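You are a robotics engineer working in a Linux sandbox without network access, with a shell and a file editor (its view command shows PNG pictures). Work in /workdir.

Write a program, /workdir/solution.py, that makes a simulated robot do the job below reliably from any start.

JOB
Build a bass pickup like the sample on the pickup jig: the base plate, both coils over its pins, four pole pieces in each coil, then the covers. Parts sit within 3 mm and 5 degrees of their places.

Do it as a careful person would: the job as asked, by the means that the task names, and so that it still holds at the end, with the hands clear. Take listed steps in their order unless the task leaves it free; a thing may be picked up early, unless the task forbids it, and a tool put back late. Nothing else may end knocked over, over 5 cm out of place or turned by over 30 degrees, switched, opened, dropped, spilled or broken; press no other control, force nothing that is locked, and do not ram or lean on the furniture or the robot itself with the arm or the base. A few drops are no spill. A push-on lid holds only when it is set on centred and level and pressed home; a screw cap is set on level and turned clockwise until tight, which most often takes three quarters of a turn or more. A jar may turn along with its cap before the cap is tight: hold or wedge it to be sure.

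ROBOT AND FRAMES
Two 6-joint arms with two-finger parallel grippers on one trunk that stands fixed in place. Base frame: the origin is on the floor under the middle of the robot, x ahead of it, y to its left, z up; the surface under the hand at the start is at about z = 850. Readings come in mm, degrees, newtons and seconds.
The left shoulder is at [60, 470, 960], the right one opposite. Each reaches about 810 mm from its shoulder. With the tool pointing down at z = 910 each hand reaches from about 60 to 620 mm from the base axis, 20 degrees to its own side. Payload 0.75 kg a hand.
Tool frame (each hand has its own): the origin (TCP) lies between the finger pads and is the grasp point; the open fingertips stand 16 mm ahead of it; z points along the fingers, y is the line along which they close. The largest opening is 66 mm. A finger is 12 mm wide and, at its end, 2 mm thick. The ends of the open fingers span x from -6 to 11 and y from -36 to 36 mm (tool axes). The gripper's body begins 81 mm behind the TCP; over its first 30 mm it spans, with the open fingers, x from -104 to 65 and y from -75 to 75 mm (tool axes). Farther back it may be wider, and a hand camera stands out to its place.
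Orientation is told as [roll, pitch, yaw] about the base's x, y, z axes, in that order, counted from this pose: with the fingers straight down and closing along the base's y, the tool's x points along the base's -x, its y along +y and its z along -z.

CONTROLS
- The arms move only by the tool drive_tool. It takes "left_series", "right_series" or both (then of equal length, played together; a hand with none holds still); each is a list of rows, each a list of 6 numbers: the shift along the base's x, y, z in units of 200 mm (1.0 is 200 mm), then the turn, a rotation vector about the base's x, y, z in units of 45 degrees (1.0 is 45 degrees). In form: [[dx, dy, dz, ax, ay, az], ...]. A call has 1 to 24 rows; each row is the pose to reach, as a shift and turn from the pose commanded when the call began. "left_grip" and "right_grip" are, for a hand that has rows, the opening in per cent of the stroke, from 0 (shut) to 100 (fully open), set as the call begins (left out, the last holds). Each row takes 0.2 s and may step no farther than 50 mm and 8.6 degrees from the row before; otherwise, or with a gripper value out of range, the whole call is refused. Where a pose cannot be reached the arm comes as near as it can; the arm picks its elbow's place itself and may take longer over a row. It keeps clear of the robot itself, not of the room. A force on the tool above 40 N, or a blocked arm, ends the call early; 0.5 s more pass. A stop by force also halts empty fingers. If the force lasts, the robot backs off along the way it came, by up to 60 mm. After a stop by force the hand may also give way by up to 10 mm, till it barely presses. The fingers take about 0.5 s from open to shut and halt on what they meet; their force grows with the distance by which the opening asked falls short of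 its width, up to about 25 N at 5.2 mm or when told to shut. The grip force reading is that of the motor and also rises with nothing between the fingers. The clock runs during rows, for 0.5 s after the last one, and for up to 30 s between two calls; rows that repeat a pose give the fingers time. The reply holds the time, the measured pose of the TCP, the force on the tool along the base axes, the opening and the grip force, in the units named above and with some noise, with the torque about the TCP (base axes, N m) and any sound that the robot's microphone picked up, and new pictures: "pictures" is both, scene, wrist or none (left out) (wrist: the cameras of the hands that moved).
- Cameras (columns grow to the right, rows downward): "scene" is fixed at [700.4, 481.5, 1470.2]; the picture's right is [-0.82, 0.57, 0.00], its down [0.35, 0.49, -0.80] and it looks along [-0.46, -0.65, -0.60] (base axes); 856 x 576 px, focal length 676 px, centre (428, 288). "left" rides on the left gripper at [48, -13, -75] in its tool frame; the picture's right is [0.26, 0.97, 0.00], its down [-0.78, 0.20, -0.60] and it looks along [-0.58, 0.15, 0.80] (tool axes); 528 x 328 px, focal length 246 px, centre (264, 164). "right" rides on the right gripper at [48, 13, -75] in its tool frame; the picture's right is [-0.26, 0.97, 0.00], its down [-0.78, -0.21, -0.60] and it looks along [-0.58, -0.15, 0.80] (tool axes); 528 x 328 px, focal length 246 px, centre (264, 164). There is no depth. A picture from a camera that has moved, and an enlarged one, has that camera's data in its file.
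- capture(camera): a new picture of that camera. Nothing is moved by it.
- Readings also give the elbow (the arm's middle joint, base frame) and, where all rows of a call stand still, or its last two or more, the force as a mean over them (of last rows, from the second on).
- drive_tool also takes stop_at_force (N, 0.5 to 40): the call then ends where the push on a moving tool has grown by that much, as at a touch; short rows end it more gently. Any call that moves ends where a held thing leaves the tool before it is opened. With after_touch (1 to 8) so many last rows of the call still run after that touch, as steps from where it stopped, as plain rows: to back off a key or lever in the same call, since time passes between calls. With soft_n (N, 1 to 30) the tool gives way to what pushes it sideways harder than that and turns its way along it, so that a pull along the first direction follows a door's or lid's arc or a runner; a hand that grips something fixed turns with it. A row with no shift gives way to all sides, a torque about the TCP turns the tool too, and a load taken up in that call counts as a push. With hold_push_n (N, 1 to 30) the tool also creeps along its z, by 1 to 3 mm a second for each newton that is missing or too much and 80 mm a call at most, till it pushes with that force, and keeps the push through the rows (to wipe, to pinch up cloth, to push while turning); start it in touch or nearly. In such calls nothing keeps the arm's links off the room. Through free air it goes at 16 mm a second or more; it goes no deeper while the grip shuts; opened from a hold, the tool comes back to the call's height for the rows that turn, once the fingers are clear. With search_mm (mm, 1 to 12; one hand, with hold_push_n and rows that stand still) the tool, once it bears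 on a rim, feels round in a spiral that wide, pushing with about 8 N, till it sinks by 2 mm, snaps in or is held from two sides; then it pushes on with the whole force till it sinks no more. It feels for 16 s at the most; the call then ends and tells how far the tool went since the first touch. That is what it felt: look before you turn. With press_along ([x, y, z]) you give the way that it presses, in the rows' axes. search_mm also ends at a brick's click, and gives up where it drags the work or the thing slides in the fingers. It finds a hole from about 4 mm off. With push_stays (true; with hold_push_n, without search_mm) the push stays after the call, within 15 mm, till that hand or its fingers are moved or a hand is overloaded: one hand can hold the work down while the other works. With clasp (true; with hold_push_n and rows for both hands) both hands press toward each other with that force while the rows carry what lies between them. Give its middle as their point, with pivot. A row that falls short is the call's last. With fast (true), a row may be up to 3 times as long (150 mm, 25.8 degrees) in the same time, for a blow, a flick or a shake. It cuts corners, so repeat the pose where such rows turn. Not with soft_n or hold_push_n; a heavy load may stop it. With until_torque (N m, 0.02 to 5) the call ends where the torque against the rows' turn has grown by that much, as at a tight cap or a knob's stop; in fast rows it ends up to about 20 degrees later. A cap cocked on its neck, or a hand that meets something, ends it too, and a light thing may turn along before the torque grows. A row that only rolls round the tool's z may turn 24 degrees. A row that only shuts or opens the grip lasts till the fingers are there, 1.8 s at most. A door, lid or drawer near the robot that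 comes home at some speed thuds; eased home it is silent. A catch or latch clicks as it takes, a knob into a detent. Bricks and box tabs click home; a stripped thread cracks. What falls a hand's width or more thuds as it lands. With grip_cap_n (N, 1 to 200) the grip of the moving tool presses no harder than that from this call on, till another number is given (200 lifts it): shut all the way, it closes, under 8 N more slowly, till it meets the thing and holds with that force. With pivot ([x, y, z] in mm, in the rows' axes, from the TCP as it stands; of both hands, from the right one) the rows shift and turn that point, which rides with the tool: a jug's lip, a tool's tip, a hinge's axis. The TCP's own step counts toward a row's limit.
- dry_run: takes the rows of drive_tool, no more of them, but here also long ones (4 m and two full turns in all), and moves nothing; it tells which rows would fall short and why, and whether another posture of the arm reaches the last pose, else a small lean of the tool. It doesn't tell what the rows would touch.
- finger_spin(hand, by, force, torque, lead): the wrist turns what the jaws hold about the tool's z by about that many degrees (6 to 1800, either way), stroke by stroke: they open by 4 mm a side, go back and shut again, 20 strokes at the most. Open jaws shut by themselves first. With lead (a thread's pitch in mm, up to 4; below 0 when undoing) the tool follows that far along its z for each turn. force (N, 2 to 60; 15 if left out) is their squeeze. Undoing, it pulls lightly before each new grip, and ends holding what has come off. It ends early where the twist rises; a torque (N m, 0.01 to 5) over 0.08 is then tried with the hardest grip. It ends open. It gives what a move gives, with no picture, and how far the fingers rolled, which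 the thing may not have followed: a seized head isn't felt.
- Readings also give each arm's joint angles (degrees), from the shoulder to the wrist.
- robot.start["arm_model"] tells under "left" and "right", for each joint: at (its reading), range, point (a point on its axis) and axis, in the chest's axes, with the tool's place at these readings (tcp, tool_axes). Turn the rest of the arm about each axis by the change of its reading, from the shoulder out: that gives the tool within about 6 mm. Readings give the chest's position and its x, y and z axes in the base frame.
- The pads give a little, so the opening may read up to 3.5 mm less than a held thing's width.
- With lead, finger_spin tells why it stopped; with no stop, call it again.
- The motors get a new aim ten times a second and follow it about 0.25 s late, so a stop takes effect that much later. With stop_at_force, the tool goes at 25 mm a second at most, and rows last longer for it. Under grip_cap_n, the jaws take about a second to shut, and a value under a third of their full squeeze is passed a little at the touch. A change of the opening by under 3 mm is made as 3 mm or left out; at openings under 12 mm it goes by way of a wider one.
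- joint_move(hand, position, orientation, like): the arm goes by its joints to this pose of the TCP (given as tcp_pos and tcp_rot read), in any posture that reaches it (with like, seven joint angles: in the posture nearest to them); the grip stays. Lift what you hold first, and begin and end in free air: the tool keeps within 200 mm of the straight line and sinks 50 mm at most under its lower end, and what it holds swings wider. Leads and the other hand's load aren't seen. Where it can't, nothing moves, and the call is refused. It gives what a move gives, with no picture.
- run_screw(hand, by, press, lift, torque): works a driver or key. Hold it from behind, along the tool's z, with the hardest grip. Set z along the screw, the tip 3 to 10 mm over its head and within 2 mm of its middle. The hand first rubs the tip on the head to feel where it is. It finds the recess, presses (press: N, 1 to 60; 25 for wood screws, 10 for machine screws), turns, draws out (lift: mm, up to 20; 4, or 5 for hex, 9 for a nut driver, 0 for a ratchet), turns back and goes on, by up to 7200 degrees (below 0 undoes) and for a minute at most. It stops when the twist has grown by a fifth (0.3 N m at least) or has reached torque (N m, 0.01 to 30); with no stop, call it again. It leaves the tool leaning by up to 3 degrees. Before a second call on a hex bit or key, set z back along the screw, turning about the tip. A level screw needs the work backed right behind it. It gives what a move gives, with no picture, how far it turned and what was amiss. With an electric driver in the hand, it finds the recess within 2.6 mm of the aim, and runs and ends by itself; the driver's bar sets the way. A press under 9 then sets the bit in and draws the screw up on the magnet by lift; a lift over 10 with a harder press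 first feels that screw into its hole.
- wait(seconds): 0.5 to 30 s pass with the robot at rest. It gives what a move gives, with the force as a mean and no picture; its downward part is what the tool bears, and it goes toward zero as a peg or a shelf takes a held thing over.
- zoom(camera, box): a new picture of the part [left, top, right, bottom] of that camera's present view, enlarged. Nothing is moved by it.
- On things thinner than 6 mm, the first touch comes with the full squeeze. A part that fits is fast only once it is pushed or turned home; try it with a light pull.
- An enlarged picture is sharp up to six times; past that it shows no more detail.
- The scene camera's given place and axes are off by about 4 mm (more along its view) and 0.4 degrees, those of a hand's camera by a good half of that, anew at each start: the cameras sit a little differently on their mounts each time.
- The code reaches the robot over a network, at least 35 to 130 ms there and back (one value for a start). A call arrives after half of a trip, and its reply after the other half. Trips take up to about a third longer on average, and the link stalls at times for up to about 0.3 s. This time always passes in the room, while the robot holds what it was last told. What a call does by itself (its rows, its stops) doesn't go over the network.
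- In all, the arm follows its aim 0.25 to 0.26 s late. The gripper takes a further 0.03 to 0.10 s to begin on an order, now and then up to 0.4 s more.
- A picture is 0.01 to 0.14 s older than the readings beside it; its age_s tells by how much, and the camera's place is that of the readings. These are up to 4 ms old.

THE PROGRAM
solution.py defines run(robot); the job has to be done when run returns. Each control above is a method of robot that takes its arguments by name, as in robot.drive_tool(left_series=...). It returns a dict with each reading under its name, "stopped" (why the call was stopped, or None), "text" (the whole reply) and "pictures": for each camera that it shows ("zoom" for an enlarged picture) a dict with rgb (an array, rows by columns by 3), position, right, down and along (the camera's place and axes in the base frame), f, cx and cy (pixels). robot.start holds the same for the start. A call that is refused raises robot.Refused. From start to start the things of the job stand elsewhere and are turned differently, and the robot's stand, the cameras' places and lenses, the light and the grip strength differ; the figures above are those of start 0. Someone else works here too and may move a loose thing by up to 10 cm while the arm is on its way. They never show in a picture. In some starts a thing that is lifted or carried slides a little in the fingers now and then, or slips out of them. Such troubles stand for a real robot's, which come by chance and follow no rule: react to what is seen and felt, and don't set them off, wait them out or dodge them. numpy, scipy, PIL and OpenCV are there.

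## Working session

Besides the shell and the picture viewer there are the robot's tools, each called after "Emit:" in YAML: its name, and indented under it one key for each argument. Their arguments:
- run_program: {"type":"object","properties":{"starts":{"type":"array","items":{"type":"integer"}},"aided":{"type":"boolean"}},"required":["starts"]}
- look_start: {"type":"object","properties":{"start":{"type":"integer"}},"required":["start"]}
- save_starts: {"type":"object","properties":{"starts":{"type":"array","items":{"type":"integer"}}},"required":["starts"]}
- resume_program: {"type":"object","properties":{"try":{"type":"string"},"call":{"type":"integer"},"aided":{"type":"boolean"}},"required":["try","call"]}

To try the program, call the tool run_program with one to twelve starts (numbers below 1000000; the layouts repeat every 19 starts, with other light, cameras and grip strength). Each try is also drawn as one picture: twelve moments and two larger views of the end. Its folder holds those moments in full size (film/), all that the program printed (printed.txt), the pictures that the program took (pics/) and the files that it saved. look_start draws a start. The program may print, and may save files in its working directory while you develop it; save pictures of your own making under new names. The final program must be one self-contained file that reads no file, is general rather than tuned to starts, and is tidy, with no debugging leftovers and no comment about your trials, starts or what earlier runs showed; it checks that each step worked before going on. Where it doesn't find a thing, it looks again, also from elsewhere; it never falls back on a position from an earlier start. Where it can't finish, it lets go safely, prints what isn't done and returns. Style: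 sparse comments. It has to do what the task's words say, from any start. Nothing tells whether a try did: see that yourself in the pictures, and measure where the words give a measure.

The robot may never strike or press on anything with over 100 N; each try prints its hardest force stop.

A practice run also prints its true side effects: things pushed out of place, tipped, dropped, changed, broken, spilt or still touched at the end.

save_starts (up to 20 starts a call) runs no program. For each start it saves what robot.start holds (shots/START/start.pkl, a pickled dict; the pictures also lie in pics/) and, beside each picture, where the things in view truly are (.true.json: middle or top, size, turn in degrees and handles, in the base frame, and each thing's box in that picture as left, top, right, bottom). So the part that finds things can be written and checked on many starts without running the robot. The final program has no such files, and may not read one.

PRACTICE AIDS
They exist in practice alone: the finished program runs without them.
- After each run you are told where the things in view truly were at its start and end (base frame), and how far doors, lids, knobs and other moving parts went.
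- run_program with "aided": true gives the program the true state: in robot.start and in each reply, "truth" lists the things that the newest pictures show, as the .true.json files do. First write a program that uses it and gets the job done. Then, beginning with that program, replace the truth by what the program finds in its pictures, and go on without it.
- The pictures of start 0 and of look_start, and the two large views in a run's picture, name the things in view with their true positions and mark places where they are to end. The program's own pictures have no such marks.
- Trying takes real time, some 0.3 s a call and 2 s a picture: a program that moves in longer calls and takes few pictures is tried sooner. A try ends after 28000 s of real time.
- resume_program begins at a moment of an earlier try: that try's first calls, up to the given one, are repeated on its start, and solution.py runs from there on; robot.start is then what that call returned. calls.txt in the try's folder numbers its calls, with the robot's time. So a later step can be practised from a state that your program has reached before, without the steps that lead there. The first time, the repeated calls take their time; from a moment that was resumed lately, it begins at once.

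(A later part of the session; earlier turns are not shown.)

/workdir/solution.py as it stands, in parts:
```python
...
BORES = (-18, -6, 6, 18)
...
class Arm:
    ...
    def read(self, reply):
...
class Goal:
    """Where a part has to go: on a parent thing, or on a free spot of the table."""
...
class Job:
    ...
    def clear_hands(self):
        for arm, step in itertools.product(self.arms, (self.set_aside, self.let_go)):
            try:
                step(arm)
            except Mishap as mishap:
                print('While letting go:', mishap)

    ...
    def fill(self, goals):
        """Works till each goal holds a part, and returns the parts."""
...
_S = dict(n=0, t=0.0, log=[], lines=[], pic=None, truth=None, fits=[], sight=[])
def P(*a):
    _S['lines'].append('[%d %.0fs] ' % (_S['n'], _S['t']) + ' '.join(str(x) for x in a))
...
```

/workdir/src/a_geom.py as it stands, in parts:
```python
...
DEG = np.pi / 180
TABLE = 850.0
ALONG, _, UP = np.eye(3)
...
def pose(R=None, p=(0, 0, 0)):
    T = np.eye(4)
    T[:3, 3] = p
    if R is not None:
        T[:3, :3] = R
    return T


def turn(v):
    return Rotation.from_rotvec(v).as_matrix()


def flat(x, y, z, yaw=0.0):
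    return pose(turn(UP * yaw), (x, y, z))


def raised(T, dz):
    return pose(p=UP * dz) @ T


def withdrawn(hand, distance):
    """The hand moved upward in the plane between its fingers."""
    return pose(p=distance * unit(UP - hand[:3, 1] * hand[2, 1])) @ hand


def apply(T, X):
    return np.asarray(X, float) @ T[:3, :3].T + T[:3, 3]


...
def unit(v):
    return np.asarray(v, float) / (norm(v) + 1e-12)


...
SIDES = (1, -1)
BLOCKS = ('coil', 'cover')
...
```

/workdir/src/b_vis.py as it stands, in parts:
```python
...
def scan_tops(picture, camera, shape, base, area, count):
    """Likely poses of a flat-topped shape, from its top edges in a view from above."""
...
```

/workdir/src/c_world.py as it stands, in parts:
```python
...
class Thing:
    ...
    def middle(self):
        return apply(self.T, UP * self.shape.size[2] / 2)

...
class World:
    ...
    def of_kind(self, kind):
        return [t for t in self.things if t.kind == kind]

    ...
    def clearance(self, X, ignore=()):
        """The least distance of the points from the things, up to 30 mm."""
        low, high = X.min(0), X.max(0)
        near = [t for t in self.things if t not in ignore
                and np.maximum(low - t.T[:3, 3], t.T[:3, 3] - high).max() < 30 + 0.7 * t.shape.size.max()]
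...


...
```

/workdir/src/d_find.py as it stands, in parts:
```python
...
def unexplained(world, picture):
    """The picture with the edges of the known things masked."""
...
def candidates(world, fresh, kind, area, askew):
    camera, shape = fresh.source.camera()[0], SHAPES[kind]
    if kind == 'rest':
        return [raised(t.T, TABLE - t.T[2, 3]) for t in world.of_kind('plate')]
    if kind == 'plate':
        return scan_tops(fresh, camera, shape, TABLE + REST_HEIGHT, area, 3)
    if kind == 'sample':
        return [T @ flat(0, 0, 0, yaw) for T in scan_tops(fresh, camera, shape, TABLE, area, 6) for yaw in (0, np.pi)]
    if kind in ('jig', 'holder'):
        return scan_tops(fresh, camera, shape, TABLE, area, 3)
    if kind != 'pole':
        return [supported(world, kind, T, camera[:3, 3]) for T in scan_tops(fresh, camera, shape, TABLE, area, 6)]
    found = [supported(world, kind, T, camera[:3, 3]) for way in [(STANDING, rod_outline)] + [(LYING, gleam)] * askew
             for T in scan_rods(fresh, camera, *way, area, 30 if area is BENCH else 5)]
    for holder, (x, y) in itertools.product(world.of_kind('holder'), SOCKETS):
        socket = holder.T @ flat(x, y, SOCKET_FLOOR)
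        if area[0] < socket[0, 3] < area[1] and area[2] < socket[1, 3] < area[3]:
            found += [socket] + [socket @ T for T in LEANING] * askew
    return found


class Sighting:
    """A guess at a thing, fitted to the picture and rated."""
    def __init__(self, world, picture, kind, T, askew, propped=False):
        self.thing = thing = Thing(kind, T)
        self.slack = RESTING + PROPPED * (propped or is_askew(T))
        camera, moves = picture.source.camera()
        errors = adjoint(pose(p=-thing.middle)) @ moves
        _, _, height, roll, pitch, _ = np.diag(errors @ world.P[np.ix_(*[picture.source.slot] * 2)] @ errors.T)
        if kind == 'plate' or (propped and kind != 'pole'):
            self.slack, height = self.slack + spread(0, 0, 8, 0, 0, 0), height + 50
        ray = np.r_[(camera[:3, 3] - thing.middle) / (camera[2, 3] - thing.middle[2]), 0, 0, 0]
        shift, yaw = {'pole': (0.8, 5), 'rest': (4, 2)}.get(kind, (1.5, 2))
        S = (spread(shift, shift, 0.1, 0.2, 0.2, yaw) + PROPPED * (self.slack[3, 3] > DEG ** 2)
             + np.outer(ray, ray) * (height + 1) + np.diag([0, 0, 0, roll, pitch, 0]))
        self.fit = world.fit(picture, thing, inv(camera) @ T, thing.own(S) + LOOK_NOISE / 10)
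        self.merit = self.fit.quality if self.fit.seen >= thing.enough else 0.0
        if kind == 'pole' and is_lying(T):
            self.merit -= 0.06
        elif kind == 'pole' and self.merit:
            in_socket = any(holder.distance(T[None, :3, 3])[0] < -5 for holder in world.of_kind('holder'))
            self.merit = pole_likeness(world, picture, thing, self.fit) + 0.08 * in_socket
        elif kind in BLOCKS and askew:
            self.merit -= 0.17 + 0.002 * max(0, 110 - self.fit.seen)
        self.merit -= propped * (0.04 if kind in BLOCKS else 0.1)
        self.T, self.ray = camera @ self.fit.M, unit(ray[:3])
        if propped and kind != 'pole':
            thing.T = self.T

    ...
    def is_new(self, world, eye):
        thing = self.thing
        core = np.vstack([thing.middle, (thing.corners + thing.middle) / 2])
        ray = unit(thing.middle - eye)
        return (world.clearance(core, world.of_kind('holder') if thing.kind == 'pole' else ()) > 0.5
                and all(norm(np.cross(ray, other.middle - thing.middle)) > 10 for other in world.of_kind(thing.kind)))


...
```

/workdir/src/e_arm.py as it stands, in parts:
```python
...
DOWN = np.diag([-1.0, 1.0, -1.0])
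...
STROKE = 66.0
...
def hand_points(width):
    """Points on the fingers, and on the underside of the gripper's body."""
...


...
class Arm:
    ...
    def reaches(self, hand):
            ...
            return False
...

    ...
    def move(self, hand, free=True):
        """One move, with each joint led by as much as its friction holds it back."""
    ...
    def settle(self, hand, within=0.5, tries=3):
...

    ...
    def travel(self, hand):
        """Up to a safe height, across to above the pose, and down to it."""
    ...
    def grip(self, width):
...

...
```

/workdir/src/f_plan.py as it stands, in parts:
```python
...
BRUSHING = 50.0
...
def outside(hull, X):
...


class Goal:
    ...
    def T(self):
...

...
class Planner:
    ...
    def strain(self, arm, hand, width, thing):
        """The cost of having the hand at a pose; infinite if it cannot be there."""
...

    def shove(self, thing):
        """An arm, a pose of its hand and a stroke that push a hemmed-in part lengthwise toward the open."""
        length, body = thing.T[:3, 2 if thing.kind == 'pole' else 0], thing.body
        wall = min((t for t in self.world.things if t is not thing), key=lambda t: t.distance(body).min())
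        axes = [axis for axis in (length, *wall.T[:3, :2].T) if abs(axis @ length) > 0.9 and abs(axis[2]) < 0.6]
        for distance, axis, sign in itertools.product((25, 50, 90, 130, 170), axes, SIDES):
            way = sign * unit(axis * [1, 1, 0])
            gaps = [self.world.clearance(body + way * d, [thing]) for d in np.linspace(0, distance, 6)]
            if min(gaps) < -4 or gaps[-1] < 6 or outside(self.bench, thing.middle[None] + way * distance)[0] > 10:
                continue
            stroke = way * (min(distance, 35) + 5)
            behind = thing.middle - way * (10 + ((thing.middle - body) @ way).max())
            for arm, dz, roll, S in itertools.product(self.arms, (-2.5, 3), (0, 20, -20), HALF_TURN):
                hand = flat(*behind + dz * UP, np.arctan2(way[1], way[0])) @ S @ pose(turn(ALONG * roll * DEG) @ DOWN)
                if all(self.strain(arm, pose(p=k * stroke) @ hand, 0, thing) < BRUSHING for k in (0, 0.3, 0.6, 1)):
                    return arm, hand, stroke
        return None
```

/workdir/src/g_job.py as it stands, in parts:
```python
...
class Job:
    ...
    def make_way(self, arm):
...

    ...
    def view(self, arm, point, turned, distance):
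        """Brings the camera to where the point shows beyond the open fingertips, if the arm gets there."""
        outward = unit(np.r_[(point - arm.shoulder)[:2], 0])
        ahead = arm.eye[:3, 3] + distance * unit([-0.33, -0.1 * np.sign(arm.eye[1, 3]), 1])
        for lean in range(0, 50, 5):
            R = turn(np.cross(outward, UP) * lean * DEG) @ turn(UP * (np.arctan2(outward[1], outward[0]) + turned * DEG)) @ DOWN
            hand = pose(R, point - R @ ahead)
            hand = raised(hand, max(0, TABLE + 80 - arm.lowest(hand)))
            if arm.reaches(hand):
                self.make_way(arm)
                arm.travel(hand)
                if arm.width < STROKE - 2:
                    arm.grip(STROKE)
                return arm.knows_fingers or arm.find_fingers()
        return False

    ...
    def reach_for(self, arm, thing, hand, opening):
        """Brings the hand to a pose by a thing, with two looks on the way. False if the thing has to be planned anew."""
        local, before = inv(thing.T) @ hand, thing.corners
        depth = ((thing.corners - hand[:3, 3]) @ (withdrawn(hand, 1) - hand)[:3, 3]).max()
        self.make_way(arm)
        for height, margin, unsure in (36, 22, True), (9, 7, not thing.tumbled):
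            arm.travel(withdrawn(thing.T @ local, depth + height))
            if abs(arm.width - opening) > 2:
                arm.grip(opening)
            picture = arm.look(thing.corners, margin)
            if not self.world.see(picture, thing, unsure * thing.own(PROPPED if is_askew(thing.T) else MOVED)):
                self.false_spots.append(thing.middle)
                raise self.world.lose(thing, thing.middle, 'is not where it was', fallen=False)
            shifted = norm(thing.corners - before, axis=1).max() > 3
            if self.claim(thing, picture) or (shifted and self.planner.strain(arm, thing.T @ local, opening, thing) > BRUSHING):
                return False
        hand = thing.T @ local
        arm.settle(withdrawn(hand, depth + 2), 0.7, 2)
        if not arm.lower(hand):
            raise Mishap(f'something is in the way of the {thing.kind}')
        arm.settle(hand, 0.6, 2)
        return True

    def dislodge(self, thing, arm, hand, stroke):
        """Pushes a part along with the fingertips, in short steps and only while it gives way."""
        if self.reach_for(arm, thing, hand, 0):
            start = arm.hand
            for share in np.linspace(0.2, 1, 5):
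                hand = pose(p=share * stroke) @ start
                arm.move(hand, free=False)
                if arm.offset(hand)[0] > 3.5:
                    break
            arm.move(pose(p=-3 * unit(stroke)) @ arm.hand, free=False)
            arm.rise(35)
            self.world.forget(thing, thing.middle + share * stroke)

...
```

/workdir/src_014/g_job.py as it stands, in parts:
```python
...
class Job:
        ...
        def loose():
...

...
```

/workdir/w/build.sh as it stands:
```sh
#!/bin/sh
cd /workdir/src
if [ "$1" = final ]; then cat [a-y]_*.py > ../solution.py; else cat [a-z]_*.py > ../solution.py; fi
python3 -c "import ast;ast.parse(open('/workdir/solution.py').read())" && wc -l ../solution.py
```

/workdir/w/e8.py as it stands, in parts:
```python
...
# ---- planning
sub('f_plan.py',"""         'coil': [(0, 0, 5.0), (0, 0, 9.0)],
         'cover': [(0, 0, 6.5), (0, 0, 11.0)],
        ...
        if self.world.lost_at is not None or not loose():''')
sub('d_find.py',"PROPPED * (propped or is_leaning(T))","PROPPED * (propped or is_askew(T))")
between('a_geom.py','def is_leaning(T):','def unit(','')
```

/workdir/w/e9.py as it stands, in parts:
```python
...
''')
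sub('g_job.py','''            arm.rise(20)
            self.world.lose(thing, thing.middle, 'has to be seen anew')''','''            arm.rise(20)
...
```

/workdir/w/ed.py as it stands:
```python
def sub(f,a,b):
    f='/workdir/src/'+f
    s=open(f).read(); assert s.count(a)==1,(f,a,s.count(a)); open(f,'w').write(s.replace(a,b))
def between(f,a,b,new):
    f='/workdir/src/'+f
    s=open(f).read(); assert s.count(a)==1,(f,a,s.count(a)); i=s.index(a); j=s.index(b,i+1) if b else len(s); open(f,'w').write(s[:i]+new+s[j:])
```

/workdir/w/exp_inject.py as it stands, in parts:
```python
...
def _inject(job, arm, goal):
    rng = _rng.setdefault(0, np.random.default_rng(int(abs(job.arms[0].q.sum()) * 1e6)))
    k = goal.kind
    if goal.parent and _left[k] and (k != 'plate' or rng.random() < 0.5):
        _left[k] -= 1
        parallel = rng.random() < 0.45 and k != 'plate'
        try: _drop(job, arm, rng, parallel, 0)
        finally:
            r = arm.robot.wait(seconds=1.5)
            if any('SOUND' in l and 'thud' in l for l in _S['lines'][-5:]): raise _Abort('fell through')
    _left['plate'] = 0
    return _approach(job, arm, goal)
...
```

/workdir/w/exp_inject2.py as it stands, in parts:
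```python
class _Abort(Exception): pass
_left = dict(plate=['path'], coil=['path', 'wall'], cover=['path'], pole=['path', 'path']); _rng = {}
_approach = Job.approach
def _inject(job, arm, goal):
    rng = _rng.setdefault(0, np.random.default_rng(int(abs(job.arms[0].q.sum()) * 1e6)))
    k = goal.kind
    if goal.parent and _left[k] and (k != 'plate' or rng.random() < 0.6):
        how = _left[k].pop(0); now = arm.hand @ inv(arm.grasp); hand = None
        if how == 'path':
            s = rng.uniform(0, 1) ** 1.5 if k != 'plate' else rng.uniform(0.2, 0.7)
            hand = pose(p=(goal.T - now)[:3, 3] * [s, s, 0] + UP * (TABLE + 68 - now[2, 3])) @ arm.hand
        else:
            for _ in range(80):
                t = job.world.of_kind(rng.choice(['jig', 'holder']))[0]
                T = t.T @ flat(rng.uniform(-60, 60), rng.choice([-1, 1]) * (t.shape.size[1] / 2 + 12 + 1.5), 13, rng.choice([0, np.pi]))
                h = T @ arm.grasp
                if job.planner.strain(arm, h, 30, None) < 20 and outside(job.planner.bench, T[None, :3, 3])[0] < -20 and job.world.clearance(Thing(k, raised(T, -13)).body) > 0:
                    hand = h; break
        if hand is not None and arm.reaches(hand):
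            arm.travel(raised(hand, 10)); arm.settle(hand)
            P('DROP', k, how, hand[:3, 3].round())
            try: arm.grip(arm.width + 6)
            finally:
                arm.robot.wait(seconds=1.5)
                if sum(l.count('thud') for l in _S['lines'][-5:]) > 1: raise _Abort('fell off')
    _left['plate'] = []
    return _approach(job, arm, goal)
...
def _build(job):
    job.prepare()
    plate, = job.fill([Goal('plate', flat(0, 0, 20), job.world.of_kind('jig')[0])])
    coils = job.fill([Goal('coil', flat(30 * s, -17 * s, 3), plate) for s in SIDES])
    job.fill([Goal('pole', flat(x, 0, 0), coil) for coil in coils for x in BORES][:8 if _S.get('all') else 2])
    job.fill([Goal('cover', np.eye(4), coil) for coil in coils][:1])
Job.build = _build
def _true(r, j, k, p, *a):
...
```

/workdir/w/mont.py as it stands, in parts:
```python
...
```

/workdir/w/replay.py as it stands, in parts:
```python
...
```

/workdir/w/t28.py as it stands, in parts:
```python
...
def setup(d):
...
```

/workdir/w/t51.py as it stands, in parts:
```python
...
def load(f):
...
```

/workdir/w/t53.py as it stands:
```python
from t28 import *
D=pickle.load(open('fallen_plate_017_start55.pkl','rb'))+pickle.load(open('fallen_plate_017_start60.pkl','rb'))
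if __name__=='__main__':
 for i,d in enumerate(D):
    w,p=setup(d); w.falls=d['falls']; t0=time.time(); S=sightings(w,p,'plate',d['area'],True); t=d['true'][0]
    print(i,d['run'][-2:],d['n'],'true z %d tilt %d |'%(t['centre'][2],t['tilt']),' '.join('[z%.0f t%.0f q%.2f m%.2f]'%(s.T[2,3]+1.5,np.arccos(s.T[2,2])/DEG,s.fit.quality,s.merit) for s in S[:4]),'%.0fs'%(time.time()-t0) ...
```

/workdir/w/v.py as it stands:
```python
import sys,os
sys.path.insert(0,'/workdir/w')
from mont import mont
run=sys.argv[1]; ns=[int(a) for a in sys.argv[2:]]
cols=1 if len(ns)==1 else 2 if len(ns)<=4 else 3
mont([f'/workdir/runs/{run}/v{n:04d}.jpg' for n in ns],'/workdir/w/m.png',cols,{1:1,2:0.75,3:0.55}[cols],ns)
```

```bash
cd /workdir/w; python3 - <<'EOF'
from ed import *
sub('d_find.py',"self.merit -= propped * (0.04 if kind in BLOCKS else 0.1)","self.merit -= propped * {'plate': 0, 'pole': 0.1}.get(kind, 0.04)")
sub('d_find.py',"""        return (world.clearance(core, world.of_kind('holder') if thing.kind == 'pole' else ()) > 0.5
""","""        room = world.clearance(core, world.of_kind('holder') if thing.kind == 'pole' else ())
        return (room > (-3 if thing.kind == 'plate' else 0.5)
""")
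between('f_plan.py',"    def shove(self, thing):",None,'''    def shove(self, thing):
        """An arm, a pose of its hand and a stroke that push a hemmed-in part toward the open."""
        body = thing.body
        wall = min((t for t in self.world.things if t is not thing), key=lambda t: t.distance(body).min())
        axes = [axis for axis in (*wall.T[:3, :2].T, *thing.T[:3, :3].T)
                if abs(axis[2]) < 0.6 and np.abs(axis @ thing.T[:3, :3]).max() > 0.9]
        for distance, axis, sign in itertools.product((6, 9, 25, 50, 90, 130, 170), axes, SIDES):
            way = sign * unit(axis * [1, 1, 0])
            gaps = [self.world.clearance(body + way * d, [thing]) for d in np.linspace(0, distance, 6)]
            if min(gaps) < -4 or gaps[-1] < 7.5 or outside(self.bench, thing.middle[None] + way * distance)[0] > 10:
                continue
            stroke = way * (min(distance, 35) + 3)
            rear = np.r_[(thing.middle - way * ((thing.middle - body) @ way).max())[:2], body[:, 2].max()]
            for depth, arm, roll, quarter in itertools.product((9, 4, 0.9), self.arms, (0, 20, -20), range(4)):
                behind = rear - way * (4.5 + 0.44 * depth if quarter % 2 else 10) - depth * UP
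                hand = flat(*behind, np.arctan2(way[1], way[0]) + quarter * np.pi / 2) @ pose(turn(ALONG * roll * DEG) @ DOWN)
                if all(self.strain(arm, pose(p=k * stroke) @ hand, 0, thing) < BRUSHING for k in (0, 0.3, 0.6, 1)):
                    return arm, hand, stroke
        return None
''')
sub('g_job.py',"""        self.make_way(arm)
        for height, margin, unsure in (36, 22, True), (9, 7, not thing.tumbled):
            arm.travel(withdrawn(thing.T @ local, depth + height))
            if abs(arm.width - opening) > 2:
                arm.grip(opening)
""","""        # Shut fingers would hide the thing, so they stay open for a single look from higher up.
        looks = [(36, 22, opening, True), (9, 7, opening, not thing.tumbled)] if opening else [(55, 22, STROKE, True)]
        self.make_way(arm)
        for height, margin, width, unsure in looks:
            arm.travel(withdrawn(thing.T @ local, depth + height))
            if abs(arm.width - width) > 2:
                arm.grip(width)
""")
sub('g_job.py',"""        hand = thing.T @ local
        arm.settle(withdrawn(hand, depth + 2), 0.7, 2)
""","""        hand = thing.T @ local
        if not opening:
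            arm.grip(0)
            arm.move(withdrawn(hand, depth + 12))
        arm.settle(withdrawn(hand, depth + 2), 0.7, 2)
""")
sub('g_job.py',"""with two looks on the way.""","""looking on the way.""")
sub('g_job.py',"""            start = arm.hand
            for share in np.linspace(0.2, 1, 5):
                hand = pose(p=share * stroke) @ start
""","""            start = raised(thing.T @ local, -1)
            for share in np.linspace(0.2, 1, 5):
                hand = pose(p=share * stroke) @ start
""")
sub('g_job.py',"""        if self.reach_for(arm, thing, hand, 0):
""","""        local = inv(thing.T) @ hand
        if self.reach_for(arm, thing, hand, 0):
""")
EOF
export OMP_NUM_THREADS=1 OPENBLAS_NUM_THREADS=1
python3 t53.py | cut -c1-100
python3 - <<'EOF'
from t51 import *
for f in 'state_017_start63_201.pkl','state_017_start66_168.pkl':
    w,pl,arms=load(f); t=w.loose('coil')[0]; t0=time.time(); r=pl.shove(t); print(t.middle, r and (r[0].side,r[1][:3,3],r[1][:3,2],r[2]), time.time()-t0)
EOF
awk -F'[][ ]' '$2>=125 && $2<=150' ../runs/017_start62/trace.txt | grep -E 'detect|EXAM|TRUE' | cut -c1-170 | head -20
```

```text
0 55 59 true z 862 tilt 10 | [z848 t0 q0.44 m0.44] [z862 t3 q0.35 m0.35] 1s
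1 55 62 true z 862 tilt 10 | [z854 t0 q0.51 m0.51] [z868 t2 q0.41 m0.41] [z863 t0 q0.41 m0.41] [z872
2 55 65 true z 862 tilt 10 | [z852 t0 q0.46 m0.46] [z868 t0 q0.44 m0.44] [z852 t0 q0.29 m0.29] 1s
3 55 68 true z 862 tilt 10 | [z850 t0 q0.45 m0.45] [z865 t2 q0.41 m0.41] [z867 t0 q0.41 m0.41] [z860
4 55 71 true z 862 tilt 10 | [z854 t0 q0.52 m0.52] [z868 t2 q0.41 m0.41] [z863 t0 q0.37 m0.37] [z867
5 55 74 true z 862 tilt 10 | [z851 t0 q0.47 m0.47] [z850 t0 q0.30 m0.30] 1s
6 58 62 true z 867 tilt 5 | [z865 t4 q0.60 m0.60] [z865 t0 q0.59 m0.59] [z870 t8 q0.22 m0.22] [z873 
7 58 79 true z 867 tilt 5 | [z865 t5 q0.54 m0.54] [z865 t0 q0.42 m0.42] [z870 t7 q0.27 m0.27] [z860 
8 58 89 true z 867 tilt 5 | [z864 t5 q0.57 m0.57] [z864 t0 q0.51 m0.51] [z857 t12 q0.31 m0.31] [z866
9 59 61 true z 866 tilt 6 | [z863 t6 q0.60 m0.60] [z866 t0 q0.52 m0.52] [z873 t15 q0.32 m0.32] [z872
10 60 81 true z 868 tilt 0 | [z865 t1 q0.60 m0.60] [z866 t0 q0.60 m0.60] [z866 t0 q0.34 m0.34] [z866
11 62 59 true z 877 tilt 17 | [z873 t14 q0.67 m0.67] [z875 t5 q0.27 m0.27] [z874 t0 q0.22 m0.22] 1s
12 64 61 true z 866 tilt 6 | [z863 t5 q0.56 m0.56] [z858 t0 q0.51 m0.51] [z860 t3 q0.31 m0.31] [z857
13 64 71 true z 866 tilt 6 | [z863 t5 q0.59 m0.59] [z859 t0 q0.52 m0.52] [z884 t0 q0.30 m0.30] [z858
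14 64 81 true z 866 tilt 6 | [z864 t5 q0.58 m0.58] [z864 t0 q0.48 m0.48] [z861 t5 q0.32 m0.32] [z851
[ 493.7 -129.4  856.8] None 0.32848453521728516
[444.4 -21.7 856.7] None 0.2657649517059326
[126 133s] EXAMINE coil [ 407. -247.  860.] 50 -10
[130 137s]   detect coil (406,-246,28 t13)0.33 (406,-246,28 t13)0.33 (406,-246,28 t14)0.32 (406,-245,29 t15)0.26 hints 1
[130 137s]   TRUE [406.0, -244.0, 879.0] yaw -19.0 tilt 15
[130 137s] EXAMINE coil [ 397. -242.  875.] 25 25
[133 152s]   detect coil (406,-245,27 t13)0.36 (406,-245,27 t13)0.36 (406,-245,27 t12)0.36 (406,-246,28 t14)0.35 hints 1
[133 152s]   TRUE [406.0, -244.0, 879.0] yaw -19.0 tilt 15
[133 152s] EXAMINE coil [ 397. -242.  875.] 25 95
[136 168s]   detect coil (406,-245,27 t14)0.41 (406,-245,27 t14)0.41 (406,-245,27 t14)0.41 (406,-245,27 t14)0.41 hints 0
[136 168s]   TRUE [406.0, -244.0, 879.0] yaw -19.0 tilt 15
[144 182s]   detect coil (398,-220,7 t0)0.24 (394,-268,7 t0)0.22 (650,-325,7 t0)0.22 (600,-270,7 t0)0.20 (643,-301,7 t0)0.17 hints 3
[144 182s] EXAMINE coil [ 398. -220.  857.] 25 25
[147 188s]   detect coil (406,-245,28 t14)0.33 (406,-245,28 t15)0.33 (406,-245,28 t15)0.33 (406,-245,28 t15)0.33 hints 0
[147 188s]   TRUE [406.0, -244.0, 879.0] yaw -19.0 tilt 15
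[147 188s] EXAMINE coil [ 600. -271.  857.] 25 25
[150 204s]   detect coil (626,-234,7 t0)-0.02 (627,-233,5 t8)-0.04 (637,-258,10 t5)-0.04 (597,-289,7 t0)-0.04 hints 0
[150 204s]   TRUE [406.0, -244.0, 879.0] yaw -19.0 tilt 15
```

```bash
cd /workdir/w; export OMP_NUM_THREADS=1 OPENBLAS_NUM_THREADS=1
python3 t52.py coil 137 017_start62 2>&1 | grep -v Trying &
python3 - <<'EOF'
from t51 import *
for f in 'state_017_start63_201.pkl','state_017_start66_168.pkl':
    w,pl,arms=load(f); t=w.loose('coil')[0]; body=t.body; way=-w.of_kind('jig')[0].T[:3,1]
    print([round(w.clearance(body+way*d,[t]),1) for d in range(0,14,2)], [ (o.kind,o.distance(body).min().round(1)) for o in w.things if o.kind in('jig','sample')], w.of_kind('sample')[0].T[:3,1], w.of_kind('jig')[0].T[:3,3], t.T[:3,3])
    rear = np.r_[(t.middle - way * ((t.middle - body) @ way).max())[:2], body[:, 2].max()]
    for depth in 4,0.9:
      for q in range(4):
        behind = rear - way * (4.5 + 0.44 * depth if q % 2 else 10) - depth * UP
        print(depth,q,[round(pl.strain(arms[0],flat(*behind, np.arctan2(way[1], way[0]) + q * np.pi / 2) @ pose(turn(ALONG * roll * DEG) @ DOWN),0,t),1) for roll in (0,20,-20)])
EOF
wait
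```

```text
[np.float64(4.0), np.float64(6.0), np.float64(8.0), np.float64(10.0), np.float64(9.1), np.float64(7.1), np.float64(5.1)] [('jig', np.float64(4.0)), ('sample', np.float64(17.1))] [ 1.  0. -0.] [434.7 -98.5 850.3] [ 493.7 -129.4  849.8]
4 0 [inf, inf, inf]
4 1 [inf, inf, inf]
4 2 [inf, inf, inf]
4 3 [inf, inf, inf]
0.9 0 [np.float64(50.2), np.float64(50.7), inf]
0.9 1 [np.float64(50.2), inf, np.float64(50.7)]
0.9 2 [np.float64(50.2), inf, np.float64(50.7)]
0.9 3 [np.float64(50.2), np.float64(50.7), inf]
[np.float64(0.3), np.float64(2.3), np.float64(4.3), np.float64(6.3), np.float64(8.3), np.float64(7.7), np.float64(5.7)] [('jig', np.float64(0.3)), ('sample', np.float64(17.7))] [ 1.  0. -0.] [387.9 -45.3 850.3] [444.4 -21.7 849.7]
4 0 [inf, inf, inf]
4 1 [inf, inf, inf]
4 2 [inf, inf, inf]
4 3 [inf, inf, inf]
0.9 0 [inf, inf, inf]
0.9 1 [inf, inf, inf]
0.9 2 [inf, inf, inf]
0.9 3 [inf, inf, inf]
017_start62 3
```

```bash
cd /workdir/w; export OMP_NUM_THREADS=1 OPENBLAS_NUM_THREADS=1; python3 - <<'EOF'
from ed import *
sub('f_plan.py',"itertools.product((9, 4, 0.9), self.arms","itertools.product((7, 3, 1, -0.3), self.arms")
sub('f_plan.py',"(4.5 + 0.44 * depth if quarter % 2 else 10)","(4.5 + 0.5 * depth if quarter % 2 else 10)")
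sub('g_job.py',"raised(thing.T @ local, -1)","raised(thing.T @ local, -2)")
sub('d_find.py',"""        core = np.vstack([thing.middle, (thing.corners + thing.middle) / 2])
""","""        core = np.vstack([thing.middle] + [(thing.corners + thing.middle) / 2] * (thing.kind != 'plate'))
""")
EOF
python3 t53.py | cut -c1-80 | head -6
python3 - <<'EOF'
from t51 import *
for f in 'state_017_start63_201.pkl','state_017_start66_168.pkl':
    w,pl,arms=load(f); t=w.loose('coil')[0]; t0=time.time(); r=pl.shove(t); print(t.middle, r and (r[0].side,r[1][:3,3],r[1][:3,2],r[2]), time.time()-t0)
EOF
python3 - <<'EOF'
from t28 import *
for d in pickle.load(open('fallen_coil_017_start62.pkl','rb')):
    w,p=setup(d); w.falls=[]; fresh=unexplained(w,p); eye=d['T'][:3,3]
    F=sorted([Sighting(w,p,'coil',T,True) for T in candidates(w,fresh,'coil',d['area'],True)],key=lambda s:-s.merit)
    for s in [Sighting(w,p,'coil',s.thing.T,True,True) for s in F[:2]]:
        t=s.thing; core=np.vstack([t.middle,(t.corners+t.middle)/2])
        print(d['n'],t.middle,s.merit,s.is_new(w,eye),[(o.kind,o.distance(core).min().round(1),o.distance(t.body).min().round(1)) for o in w.things if o.distance(core).min()<8])
print([(o.kind,o.middle) for o in w.things if o.kind in('jig','plate')])
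EOF
```

```text
0 55 59 true z 862 tilt 10 | [z859 t9 q0.60 m0.60] [z848 t0 q0.44 m0.44] [z862 t
1 55 62 true z 862 tilt 10 | [z860 t10 q0.61 m0.61] [z854 t0 q0.51 m0.51] [z868 
2 55 65 true z 862 tilt 10 | [z859 t10 q0.61 m0.61] [z852 t0 q0.46 m0.46] [z868 
3 55 68 true z 862 tilt 10 | [z859 t10 q0.61 m0.61] [z850 t0 q0.45 m0.45] [z865 
4 55 71 true z 862 tilt 10 | [z860 t10 q0.61 m0.61] [z854 t0 q0.52 m0.52] [z868 
5 55 74 true z 862 tilt 10 | [z860 t10 q0.60 m0.60] [z851 t0 q0.47 m0.47] [z856 
[ 493.7 -129.4  856.8] ('right', array([ 471.4, -129.6,  864.1]), array([ 0.,  0., -1.]), array([9. , 0.1, 0. ])) 0.05023598670959473
[444.4 -21.7 856.7] None 0.30600905418395996
130 [ 362.3  -271.13  873.91] -0.024562178567251812 True [('jig', np.float64(4.9), np.float64(-0.4))]
130 [ 395.55 -242.29  875.04] 0.1217278729559006 True [('jig', np.float64(6.5), np.float64(-0.7)), ('sample', np.float64(6.5), np.float64(-1.5))]
133 [ 406.77 -245.64  877.08] 0.3558824358954131 False [('sample', np.float64(0.2), np.float64(-2.0))]
133 [ 362.25 -255.13  881.92] -0.03486898430167761 True []
136 [ 406.91 -245.56  877.69] 0.40857567011631085 False [('sample', np.float64(0.0), np.float64(-1.1))]
136 [ 348.98 -284.81  865.55] -0.046329019873832665 False [('jig', np.float64(-0.5), np.float64(-4.0)), ('plate', np.float64(0.8), np.float64(-0.3))]
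[('jig', array([ 335.22, -202.03,  860.2 ])), ('plate', array([ 335.31, -202.07,  871.64]))]
```

```bash
cd /workdir; grep -h 'known sample' runs/01[4567]*/trace.txt | awk '{print $(NF-2)}' | awk '{printf "%d ", $1}'; echo; grep -E 'known (sample|jig)|detect sample' runs/017_start62/trace.txt | cut -c1-200; grep -c 'known sample' runs/01[4567]*/trace.txt | grep ':0'; python3 w/v.py 017_start62 136
```

```text
90 -90 -89 -90 -89 -90 -90 90 -89 -90 -90 -89 -89 -89 -89 89 -90 -89 -89 -89 -90 -90 89 -89 -90 -89 -90 -89 -90 -89 -90 -90 89 -89 -89 -89 90 -90 -90 -89 
[9 4s]   detect sample *(457,-191,27 t0)0.49 (460,-192,27 t0)0.44 (460,-170,27 t0)0.29 (460,-170,27 t0)0.23 (327,-367,27 t0)0.22 hints 0
[34 37s] known jig [ 337.  -200.4  850.1] yaw 90.1 tilt 0.0
[34 37s] known sample [ 461.9 -198.3  850.1] yaw 90.1 tilt 0.1
```

View /workdir/w/m.png

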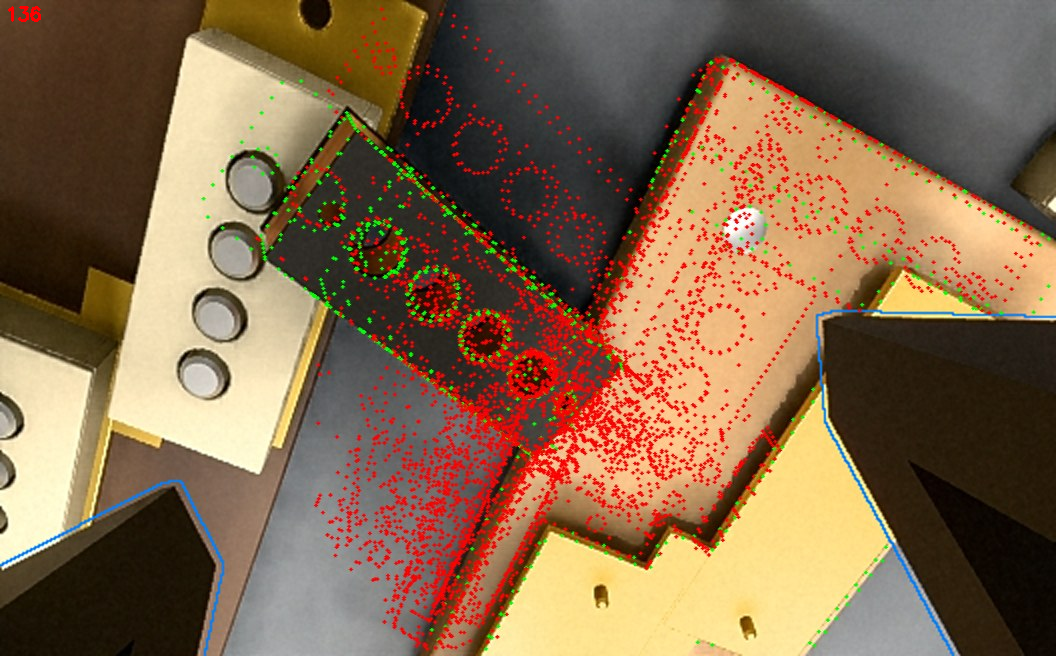

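```bash
cd /workdir; grep 'known sample' runs/01[4567]*/trace.txt | grep -E 'yaw (89|90)' | cut -d/ -f2 | tr '\n' ' '; python3 - <<'EOF'
import cv2,glob,numpy as np
out=[]
for r in '017_start62','017_start63':
    f=sorted(glob.glob(f'runs/{r}/v00*.jpg'))[0]; im=cv2.imread(f); print(f,im.shape)
    g=((im[:,:,1]>200)&(im[:,:,0]<70)&(im[:,:,2]<70)); ys,xs=np.nonzero(g); out.append(im[650:1250,650:1550])
cv2.imwrite('w/m.png',np.hstack(out))
EOF
```

```text
014_start20 014_start38 015_start2 016_start44 017_start56 017_start62 runs/017_start62/v0009.jpg (1728, 2568, 3)
runs/017_start63/v0010.jpg (1728, 2568, 3)
```

View /workdir/w/m.png

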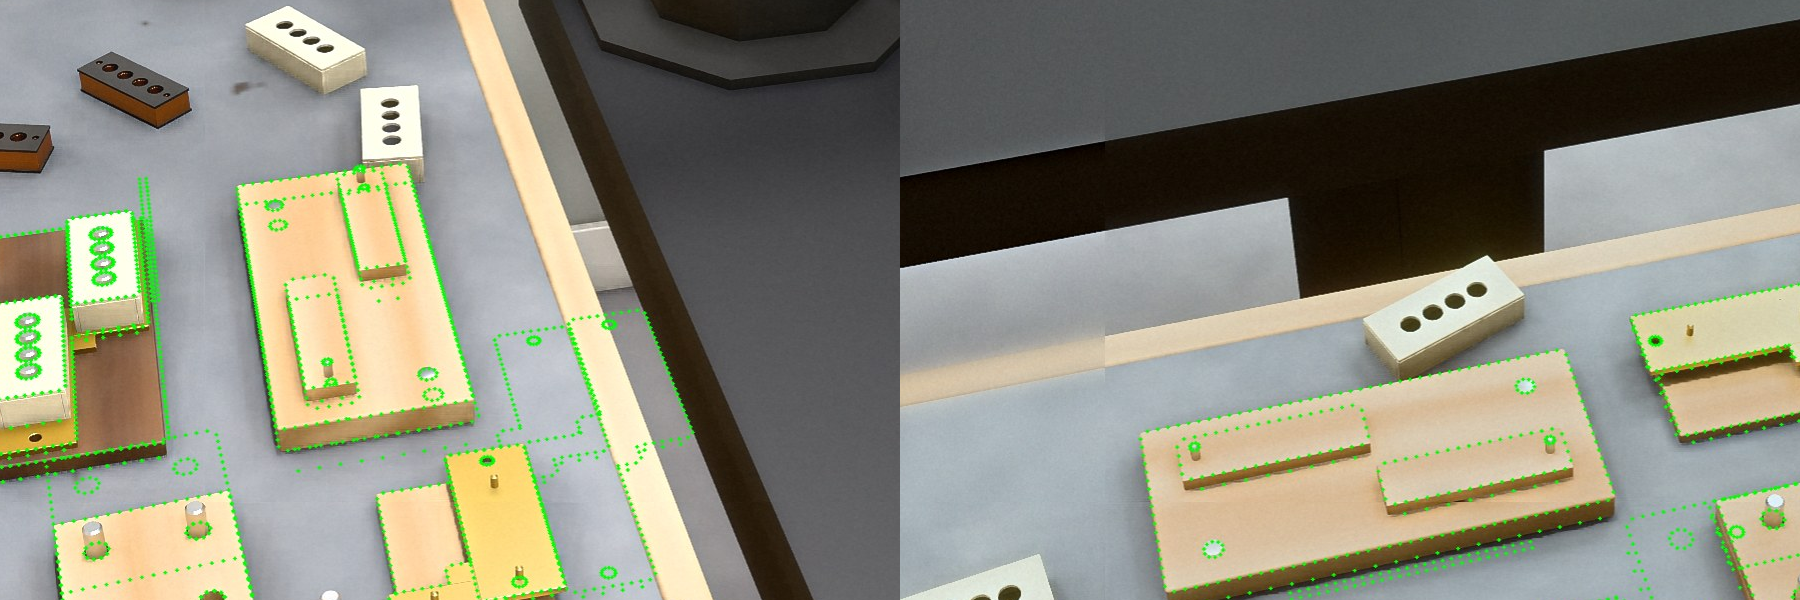

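```bash
cd /workdir/w; export OMP_NUM_THREADS=1 OPENBLAS_NUM_THREADS=1; python3 - <<'EOF'
from ed import *
sub('d_find.py',"""        return [T @ flat(0, 0, 0, yaw) for T in scan_tops(fresh, camera, shape, TABLE, area, 6) for yaw in (0, np.pi)]
""","""        # Its sign stands behind it, as seen from the robot.
        return [T @ flat(0, 0, 0, np.pi * (T[:2, 1] @ T[:2, 3] < 0)) for T in scan_tops(fresh, camera, shape, TABLE, area, 6)]
""")
EOF
python3 - <<'EOF'
from t51 import *
for f in 'state_017_start66_168.pkl',:
    w,pl,arms=load(f); t=w.loose('coil')[0]; body=t.body; way=-w.of_kind('jig')[0].T[:3,1]
    rear = np.r_[(t.middle - way * ((t.middle - body) @ way).max())[:2], body[:, 2].max()]
    print(rear, way)
    for depth in -0.3,:
      for q in range(4):
        behind = rear - way * (4.5 + 0.44 * depth if q % 2 else 10) - depth * UP
        for roll in 0,20,-20:
            hand=flat(*behind, np.arctan2(way[1], way[0]) + q * np.pi / 2) @ pose(turn(ALONG * roll * DEG) @ DOWN); X=apply(hand,hand_points(0)[0])
            print(depth,q,roll,round(pl.strain(arms[0],hand,0,t),1),arms[0].reaches(hand),[(o.kind,float(o.distance(X).min().round(1))) for o in w.things if o.distance(X).min()<2])
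EOF
```

```text
[430.6 -21.8 863.7] [1. 0. 0.]
-0.3 0 0 inf True [('jig', -0.8), ('plate', -0.9), ('coil', -4.6)]
-0.3 0 20 inf True [('jig', -1.3), ('plate', -0.9), ('coil', -4.6)]
-0.3 0 -20 inf False [('jig', -1.3), ('plate', -0.9), ('coil', -4.6)]
-0.3 1 0 inf False [('jig', 1.7), ('plate', -0.0), ('coil', -0.1)]
-0.3 1 20 inf False [('jig', 1.2)]
-0.3 1 -20 inf True [('jig', 1.2), ('plate', -0.2), ('coil', -4.6)]
-0.3 2 0 inf True [('jig', -1.2), ('plate', -0.9), ('coil', -5.1)]
-0.3 2 20 inf False [('jig', -1.3), ('plate', -0.9), ('coil', -6.7)]
-0.3 2 -20 inf True [('jig', -1.3), ('plate', -0.9), ('coil', -6.7)]
-0.3 3 0 inf True [('jig', 1.7), ('plate', -0.0), ('coil', -0.1)]
-0.3 3 20 inf True [('jig', 1.2), ('plate', -0.2), ('coil', -4.6)]
-0.3 3 -20 inf False [('jig', 1.2)]
```

```bash
cd /workdir/w; export OMP_NUM_THREADS=1 OPENBLAS_NUM_THREADS=1; python3 - <<'EOF'
from ed import *
sub('f_plan.py',"self.arms, (0, 20, -20), range(4))","self.arms, (0, 8, -8, 20, -20), range(4))")
sub('f_plan.py',"(4.5 + 0.5 * depth if","(4 + 0.6 * depth if")
EOF
python3 - <<'EOF'
from t51 import *
for f in 'state_017_start63_201.pkl','state_017_start66_168.pkl':
    w,pl,arms=load(f); t=w.loose('coil')[0]; t0=time.time(); r=pl.shove(t); print(t.middle, r and (r[0].side,r[1][:3,3],r[1][:3,2],r[2]), time.time()-t0)
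EOF
(timeout 550 python3 t46.py 1 | cut -c1-200 > o1.txt) & timeout 550 python3 t46.py 2 | cut -c1-200 > o2.txt; wait; cat o1.txt o2.txt
```

```text
[ 493.7 -129.4  856.8] ('right', array([ 471.4, -129.6,  864.1]), array([ 0.,  0., -1.]), array([9. , 0.1, 0. ])) 0.07402968406677246
[444.4 -21.7 856.7] None 0.3381805419921875
cover holder 0 [541. -36. 858.] [-59. -55.   8.] holder [2, 2, 2, 2, 2, 2, 3, 5, 7] 2 [2, 2, 2, -4, -5, -5, -5, -5, -5] inf
coil holder 0 [537.   1. 857.] [-23. -47.   7.] holder [0, 0, 0, 0, 0, 0, 1, 6, 16] inf [0, 0, 0, 0, 0, -3, -3, -3, -3] inf
cover sample 90 [608. -20. 865.] [-78.  47.  15.] sample [0, -1, -1, -1, -1, -1, -1, -1, -1] inf [0, 4, 6, 19, 30, 30, 24, 24, 26] inf
cover sample 180 [395. -25. 858.] [75. 65.  8.] jig [1, -3, -6, -6, -6, -6, -6, -5, -2] 1 [1, 1, 1, 1, 1, 1, 1, 1, 3] 2
cover jig 180 [ 394. -174.  858.] [-74. -60.   8.] jig [2, 1, 1, 1, 1, 1, 1, 1, 1] 0 [2, 3, -6, -6, -6, -6, -6, -8, -8] 0
coil holder 0 [487.  69. 857.] [-26. -50.   7.] holder [3, 3, 3, 3, 3, 3, 3, 4, 23] 1 [3, 3, 3, -3, -3, -3, -3, -4, -4] 1
cover jig 180 [ 393. -183.  858.] [ 15. -60.   8.] jig [0, 0, 0, 0, 0, -6, -6, -6, -6] 0 [0, 0, 0, 0, 1, 2, -8, -8, -8] 0
coil sample 90 [564. -74. 862.] [29. 51. 12.] sample [2, 3, 4, 7, 8, 15, 30, 30, 30] inf [2, 1, 1, 1, 1, 1, 5, 5, 16] 2
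coil holder 0 [499.  90. 857.] [ 63. -47.   7.] holder [0, 0, 0, 12, 30, 30, 30, 30, 30] 1 [0, 0, 0, 0, 0, 0, 0, 0, 0] 1
{'route': 35, 'shove': 11, 'none': 9}
coil holder 0 [475. 161. 857.] [ 46. -50.   7.] holder [1, 1, 1, 1, 9, 8, 6, 18, 30] 0 [1, 1, 1, 1, 1, 2, 3, 4, -3] 0
coil sample 0 [ 406. -181.  857.] [-18. -53.   7.] sample [1, 1, 1, 1, 1, 1, 1, -3, -2] 0 [1, 1, 2, 3, 4, -7, -7, -7, -7] 0
coil sample 90 [612. -66. 862.] [-32.  50.  12.] sample [0, 0, 0, 1, 2, 4, 6, 7, 13] inf [0, 0, 0, 4, 4, 17, 30, 30, 30] inf
coil holder 0 [493. -16. 857.] [-43. -48.   7.] holder [1, 1, 1, 1, 1, 1, 1, 2, 6] 1 [1, 1, 1, 1, -4, -4, -4, -4, -4] 2
cover jig 0 [458. -91. 858.] [-45. -70.   8.] sample [1, 1, -8, -8, -8, -8, -8, -8, -8] 1 [1, 1, 1, 1, 1, 1, 2, 3, -6] 0
cover sample 180 [ 507. -133.  858.] [ 34. -55.   8.] sample [3, 3, 3, 3, 3, 8, 5, 4, 3] 1 [3, 3, 3, 3, 3, 3, 3, -4, -6] 0
cover holder 180 [397.  36. 858.] [ 2. 51.  8.] holder [1, 1, 1, 1, 1, 1, -2, -3, 0] 1 [1, 1, 1, 1, 1, 2, -4, -4, -4] 0
{'route': 42, 'shove': 6, 'none': 7}
```

```bash
cd /workdir/w; python3 - <<'EOF'
s=open('exp_inject2.py').read()
s=s.replace("_left = dict(plate=['path'], coil=['path', 'wall'], cover=['path'], pole=['path', 'path']); _rng = {}",
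"_left = dict(plate=['path'], coil=['wall'], cover=['path', 'path'], pole=['path', 'path']); _rng = {}")
s=s.replace("""    coils = job.fill([Goal('coil', flat(30 * s, -17 * s, 3), plate) for s in SIDES])
    job.fill([Goal('pole', flat(x, 0, 0), coil) for coil in coils for x in BORES][:8 if _S.get('all') else 2])
    job.fill([Goal('cover', np.eye(4), coil) for coil in coils][:1])
""","""    coils = [Goal('coil', flat(30 * s, -17 * s, 3), plate) for s in SIDES]
    try: job.fill(coils)
    except Mishap as m: P('MISHAP GAVE UP coil'); job.clear_hands()
    coils = [g.part for g in coils if g.part]
    try: job.fill([Goal('pole', flat(x, 0, 0), coil) for coil in coils for x in BORES][:2])
    except Mishap as m: P('MISHAP GAVE UP pole'); job.clear_hands()
    job.fill([Goal('cover', np.eye(4), coil) for coil in coils])
""")
s=s.replace("rng.random() < 0.6","rng.random() < 0.5")
open('exp_inject3.py','w').write(s)
EOF
./build.sh; cat exp_inject3.py >> ../solution.py; python3 -c "
G={'__name__':'x'}; exec(open('/workdir/solution.py').read(),G)"
```

```text
1979 ../solution.py
```

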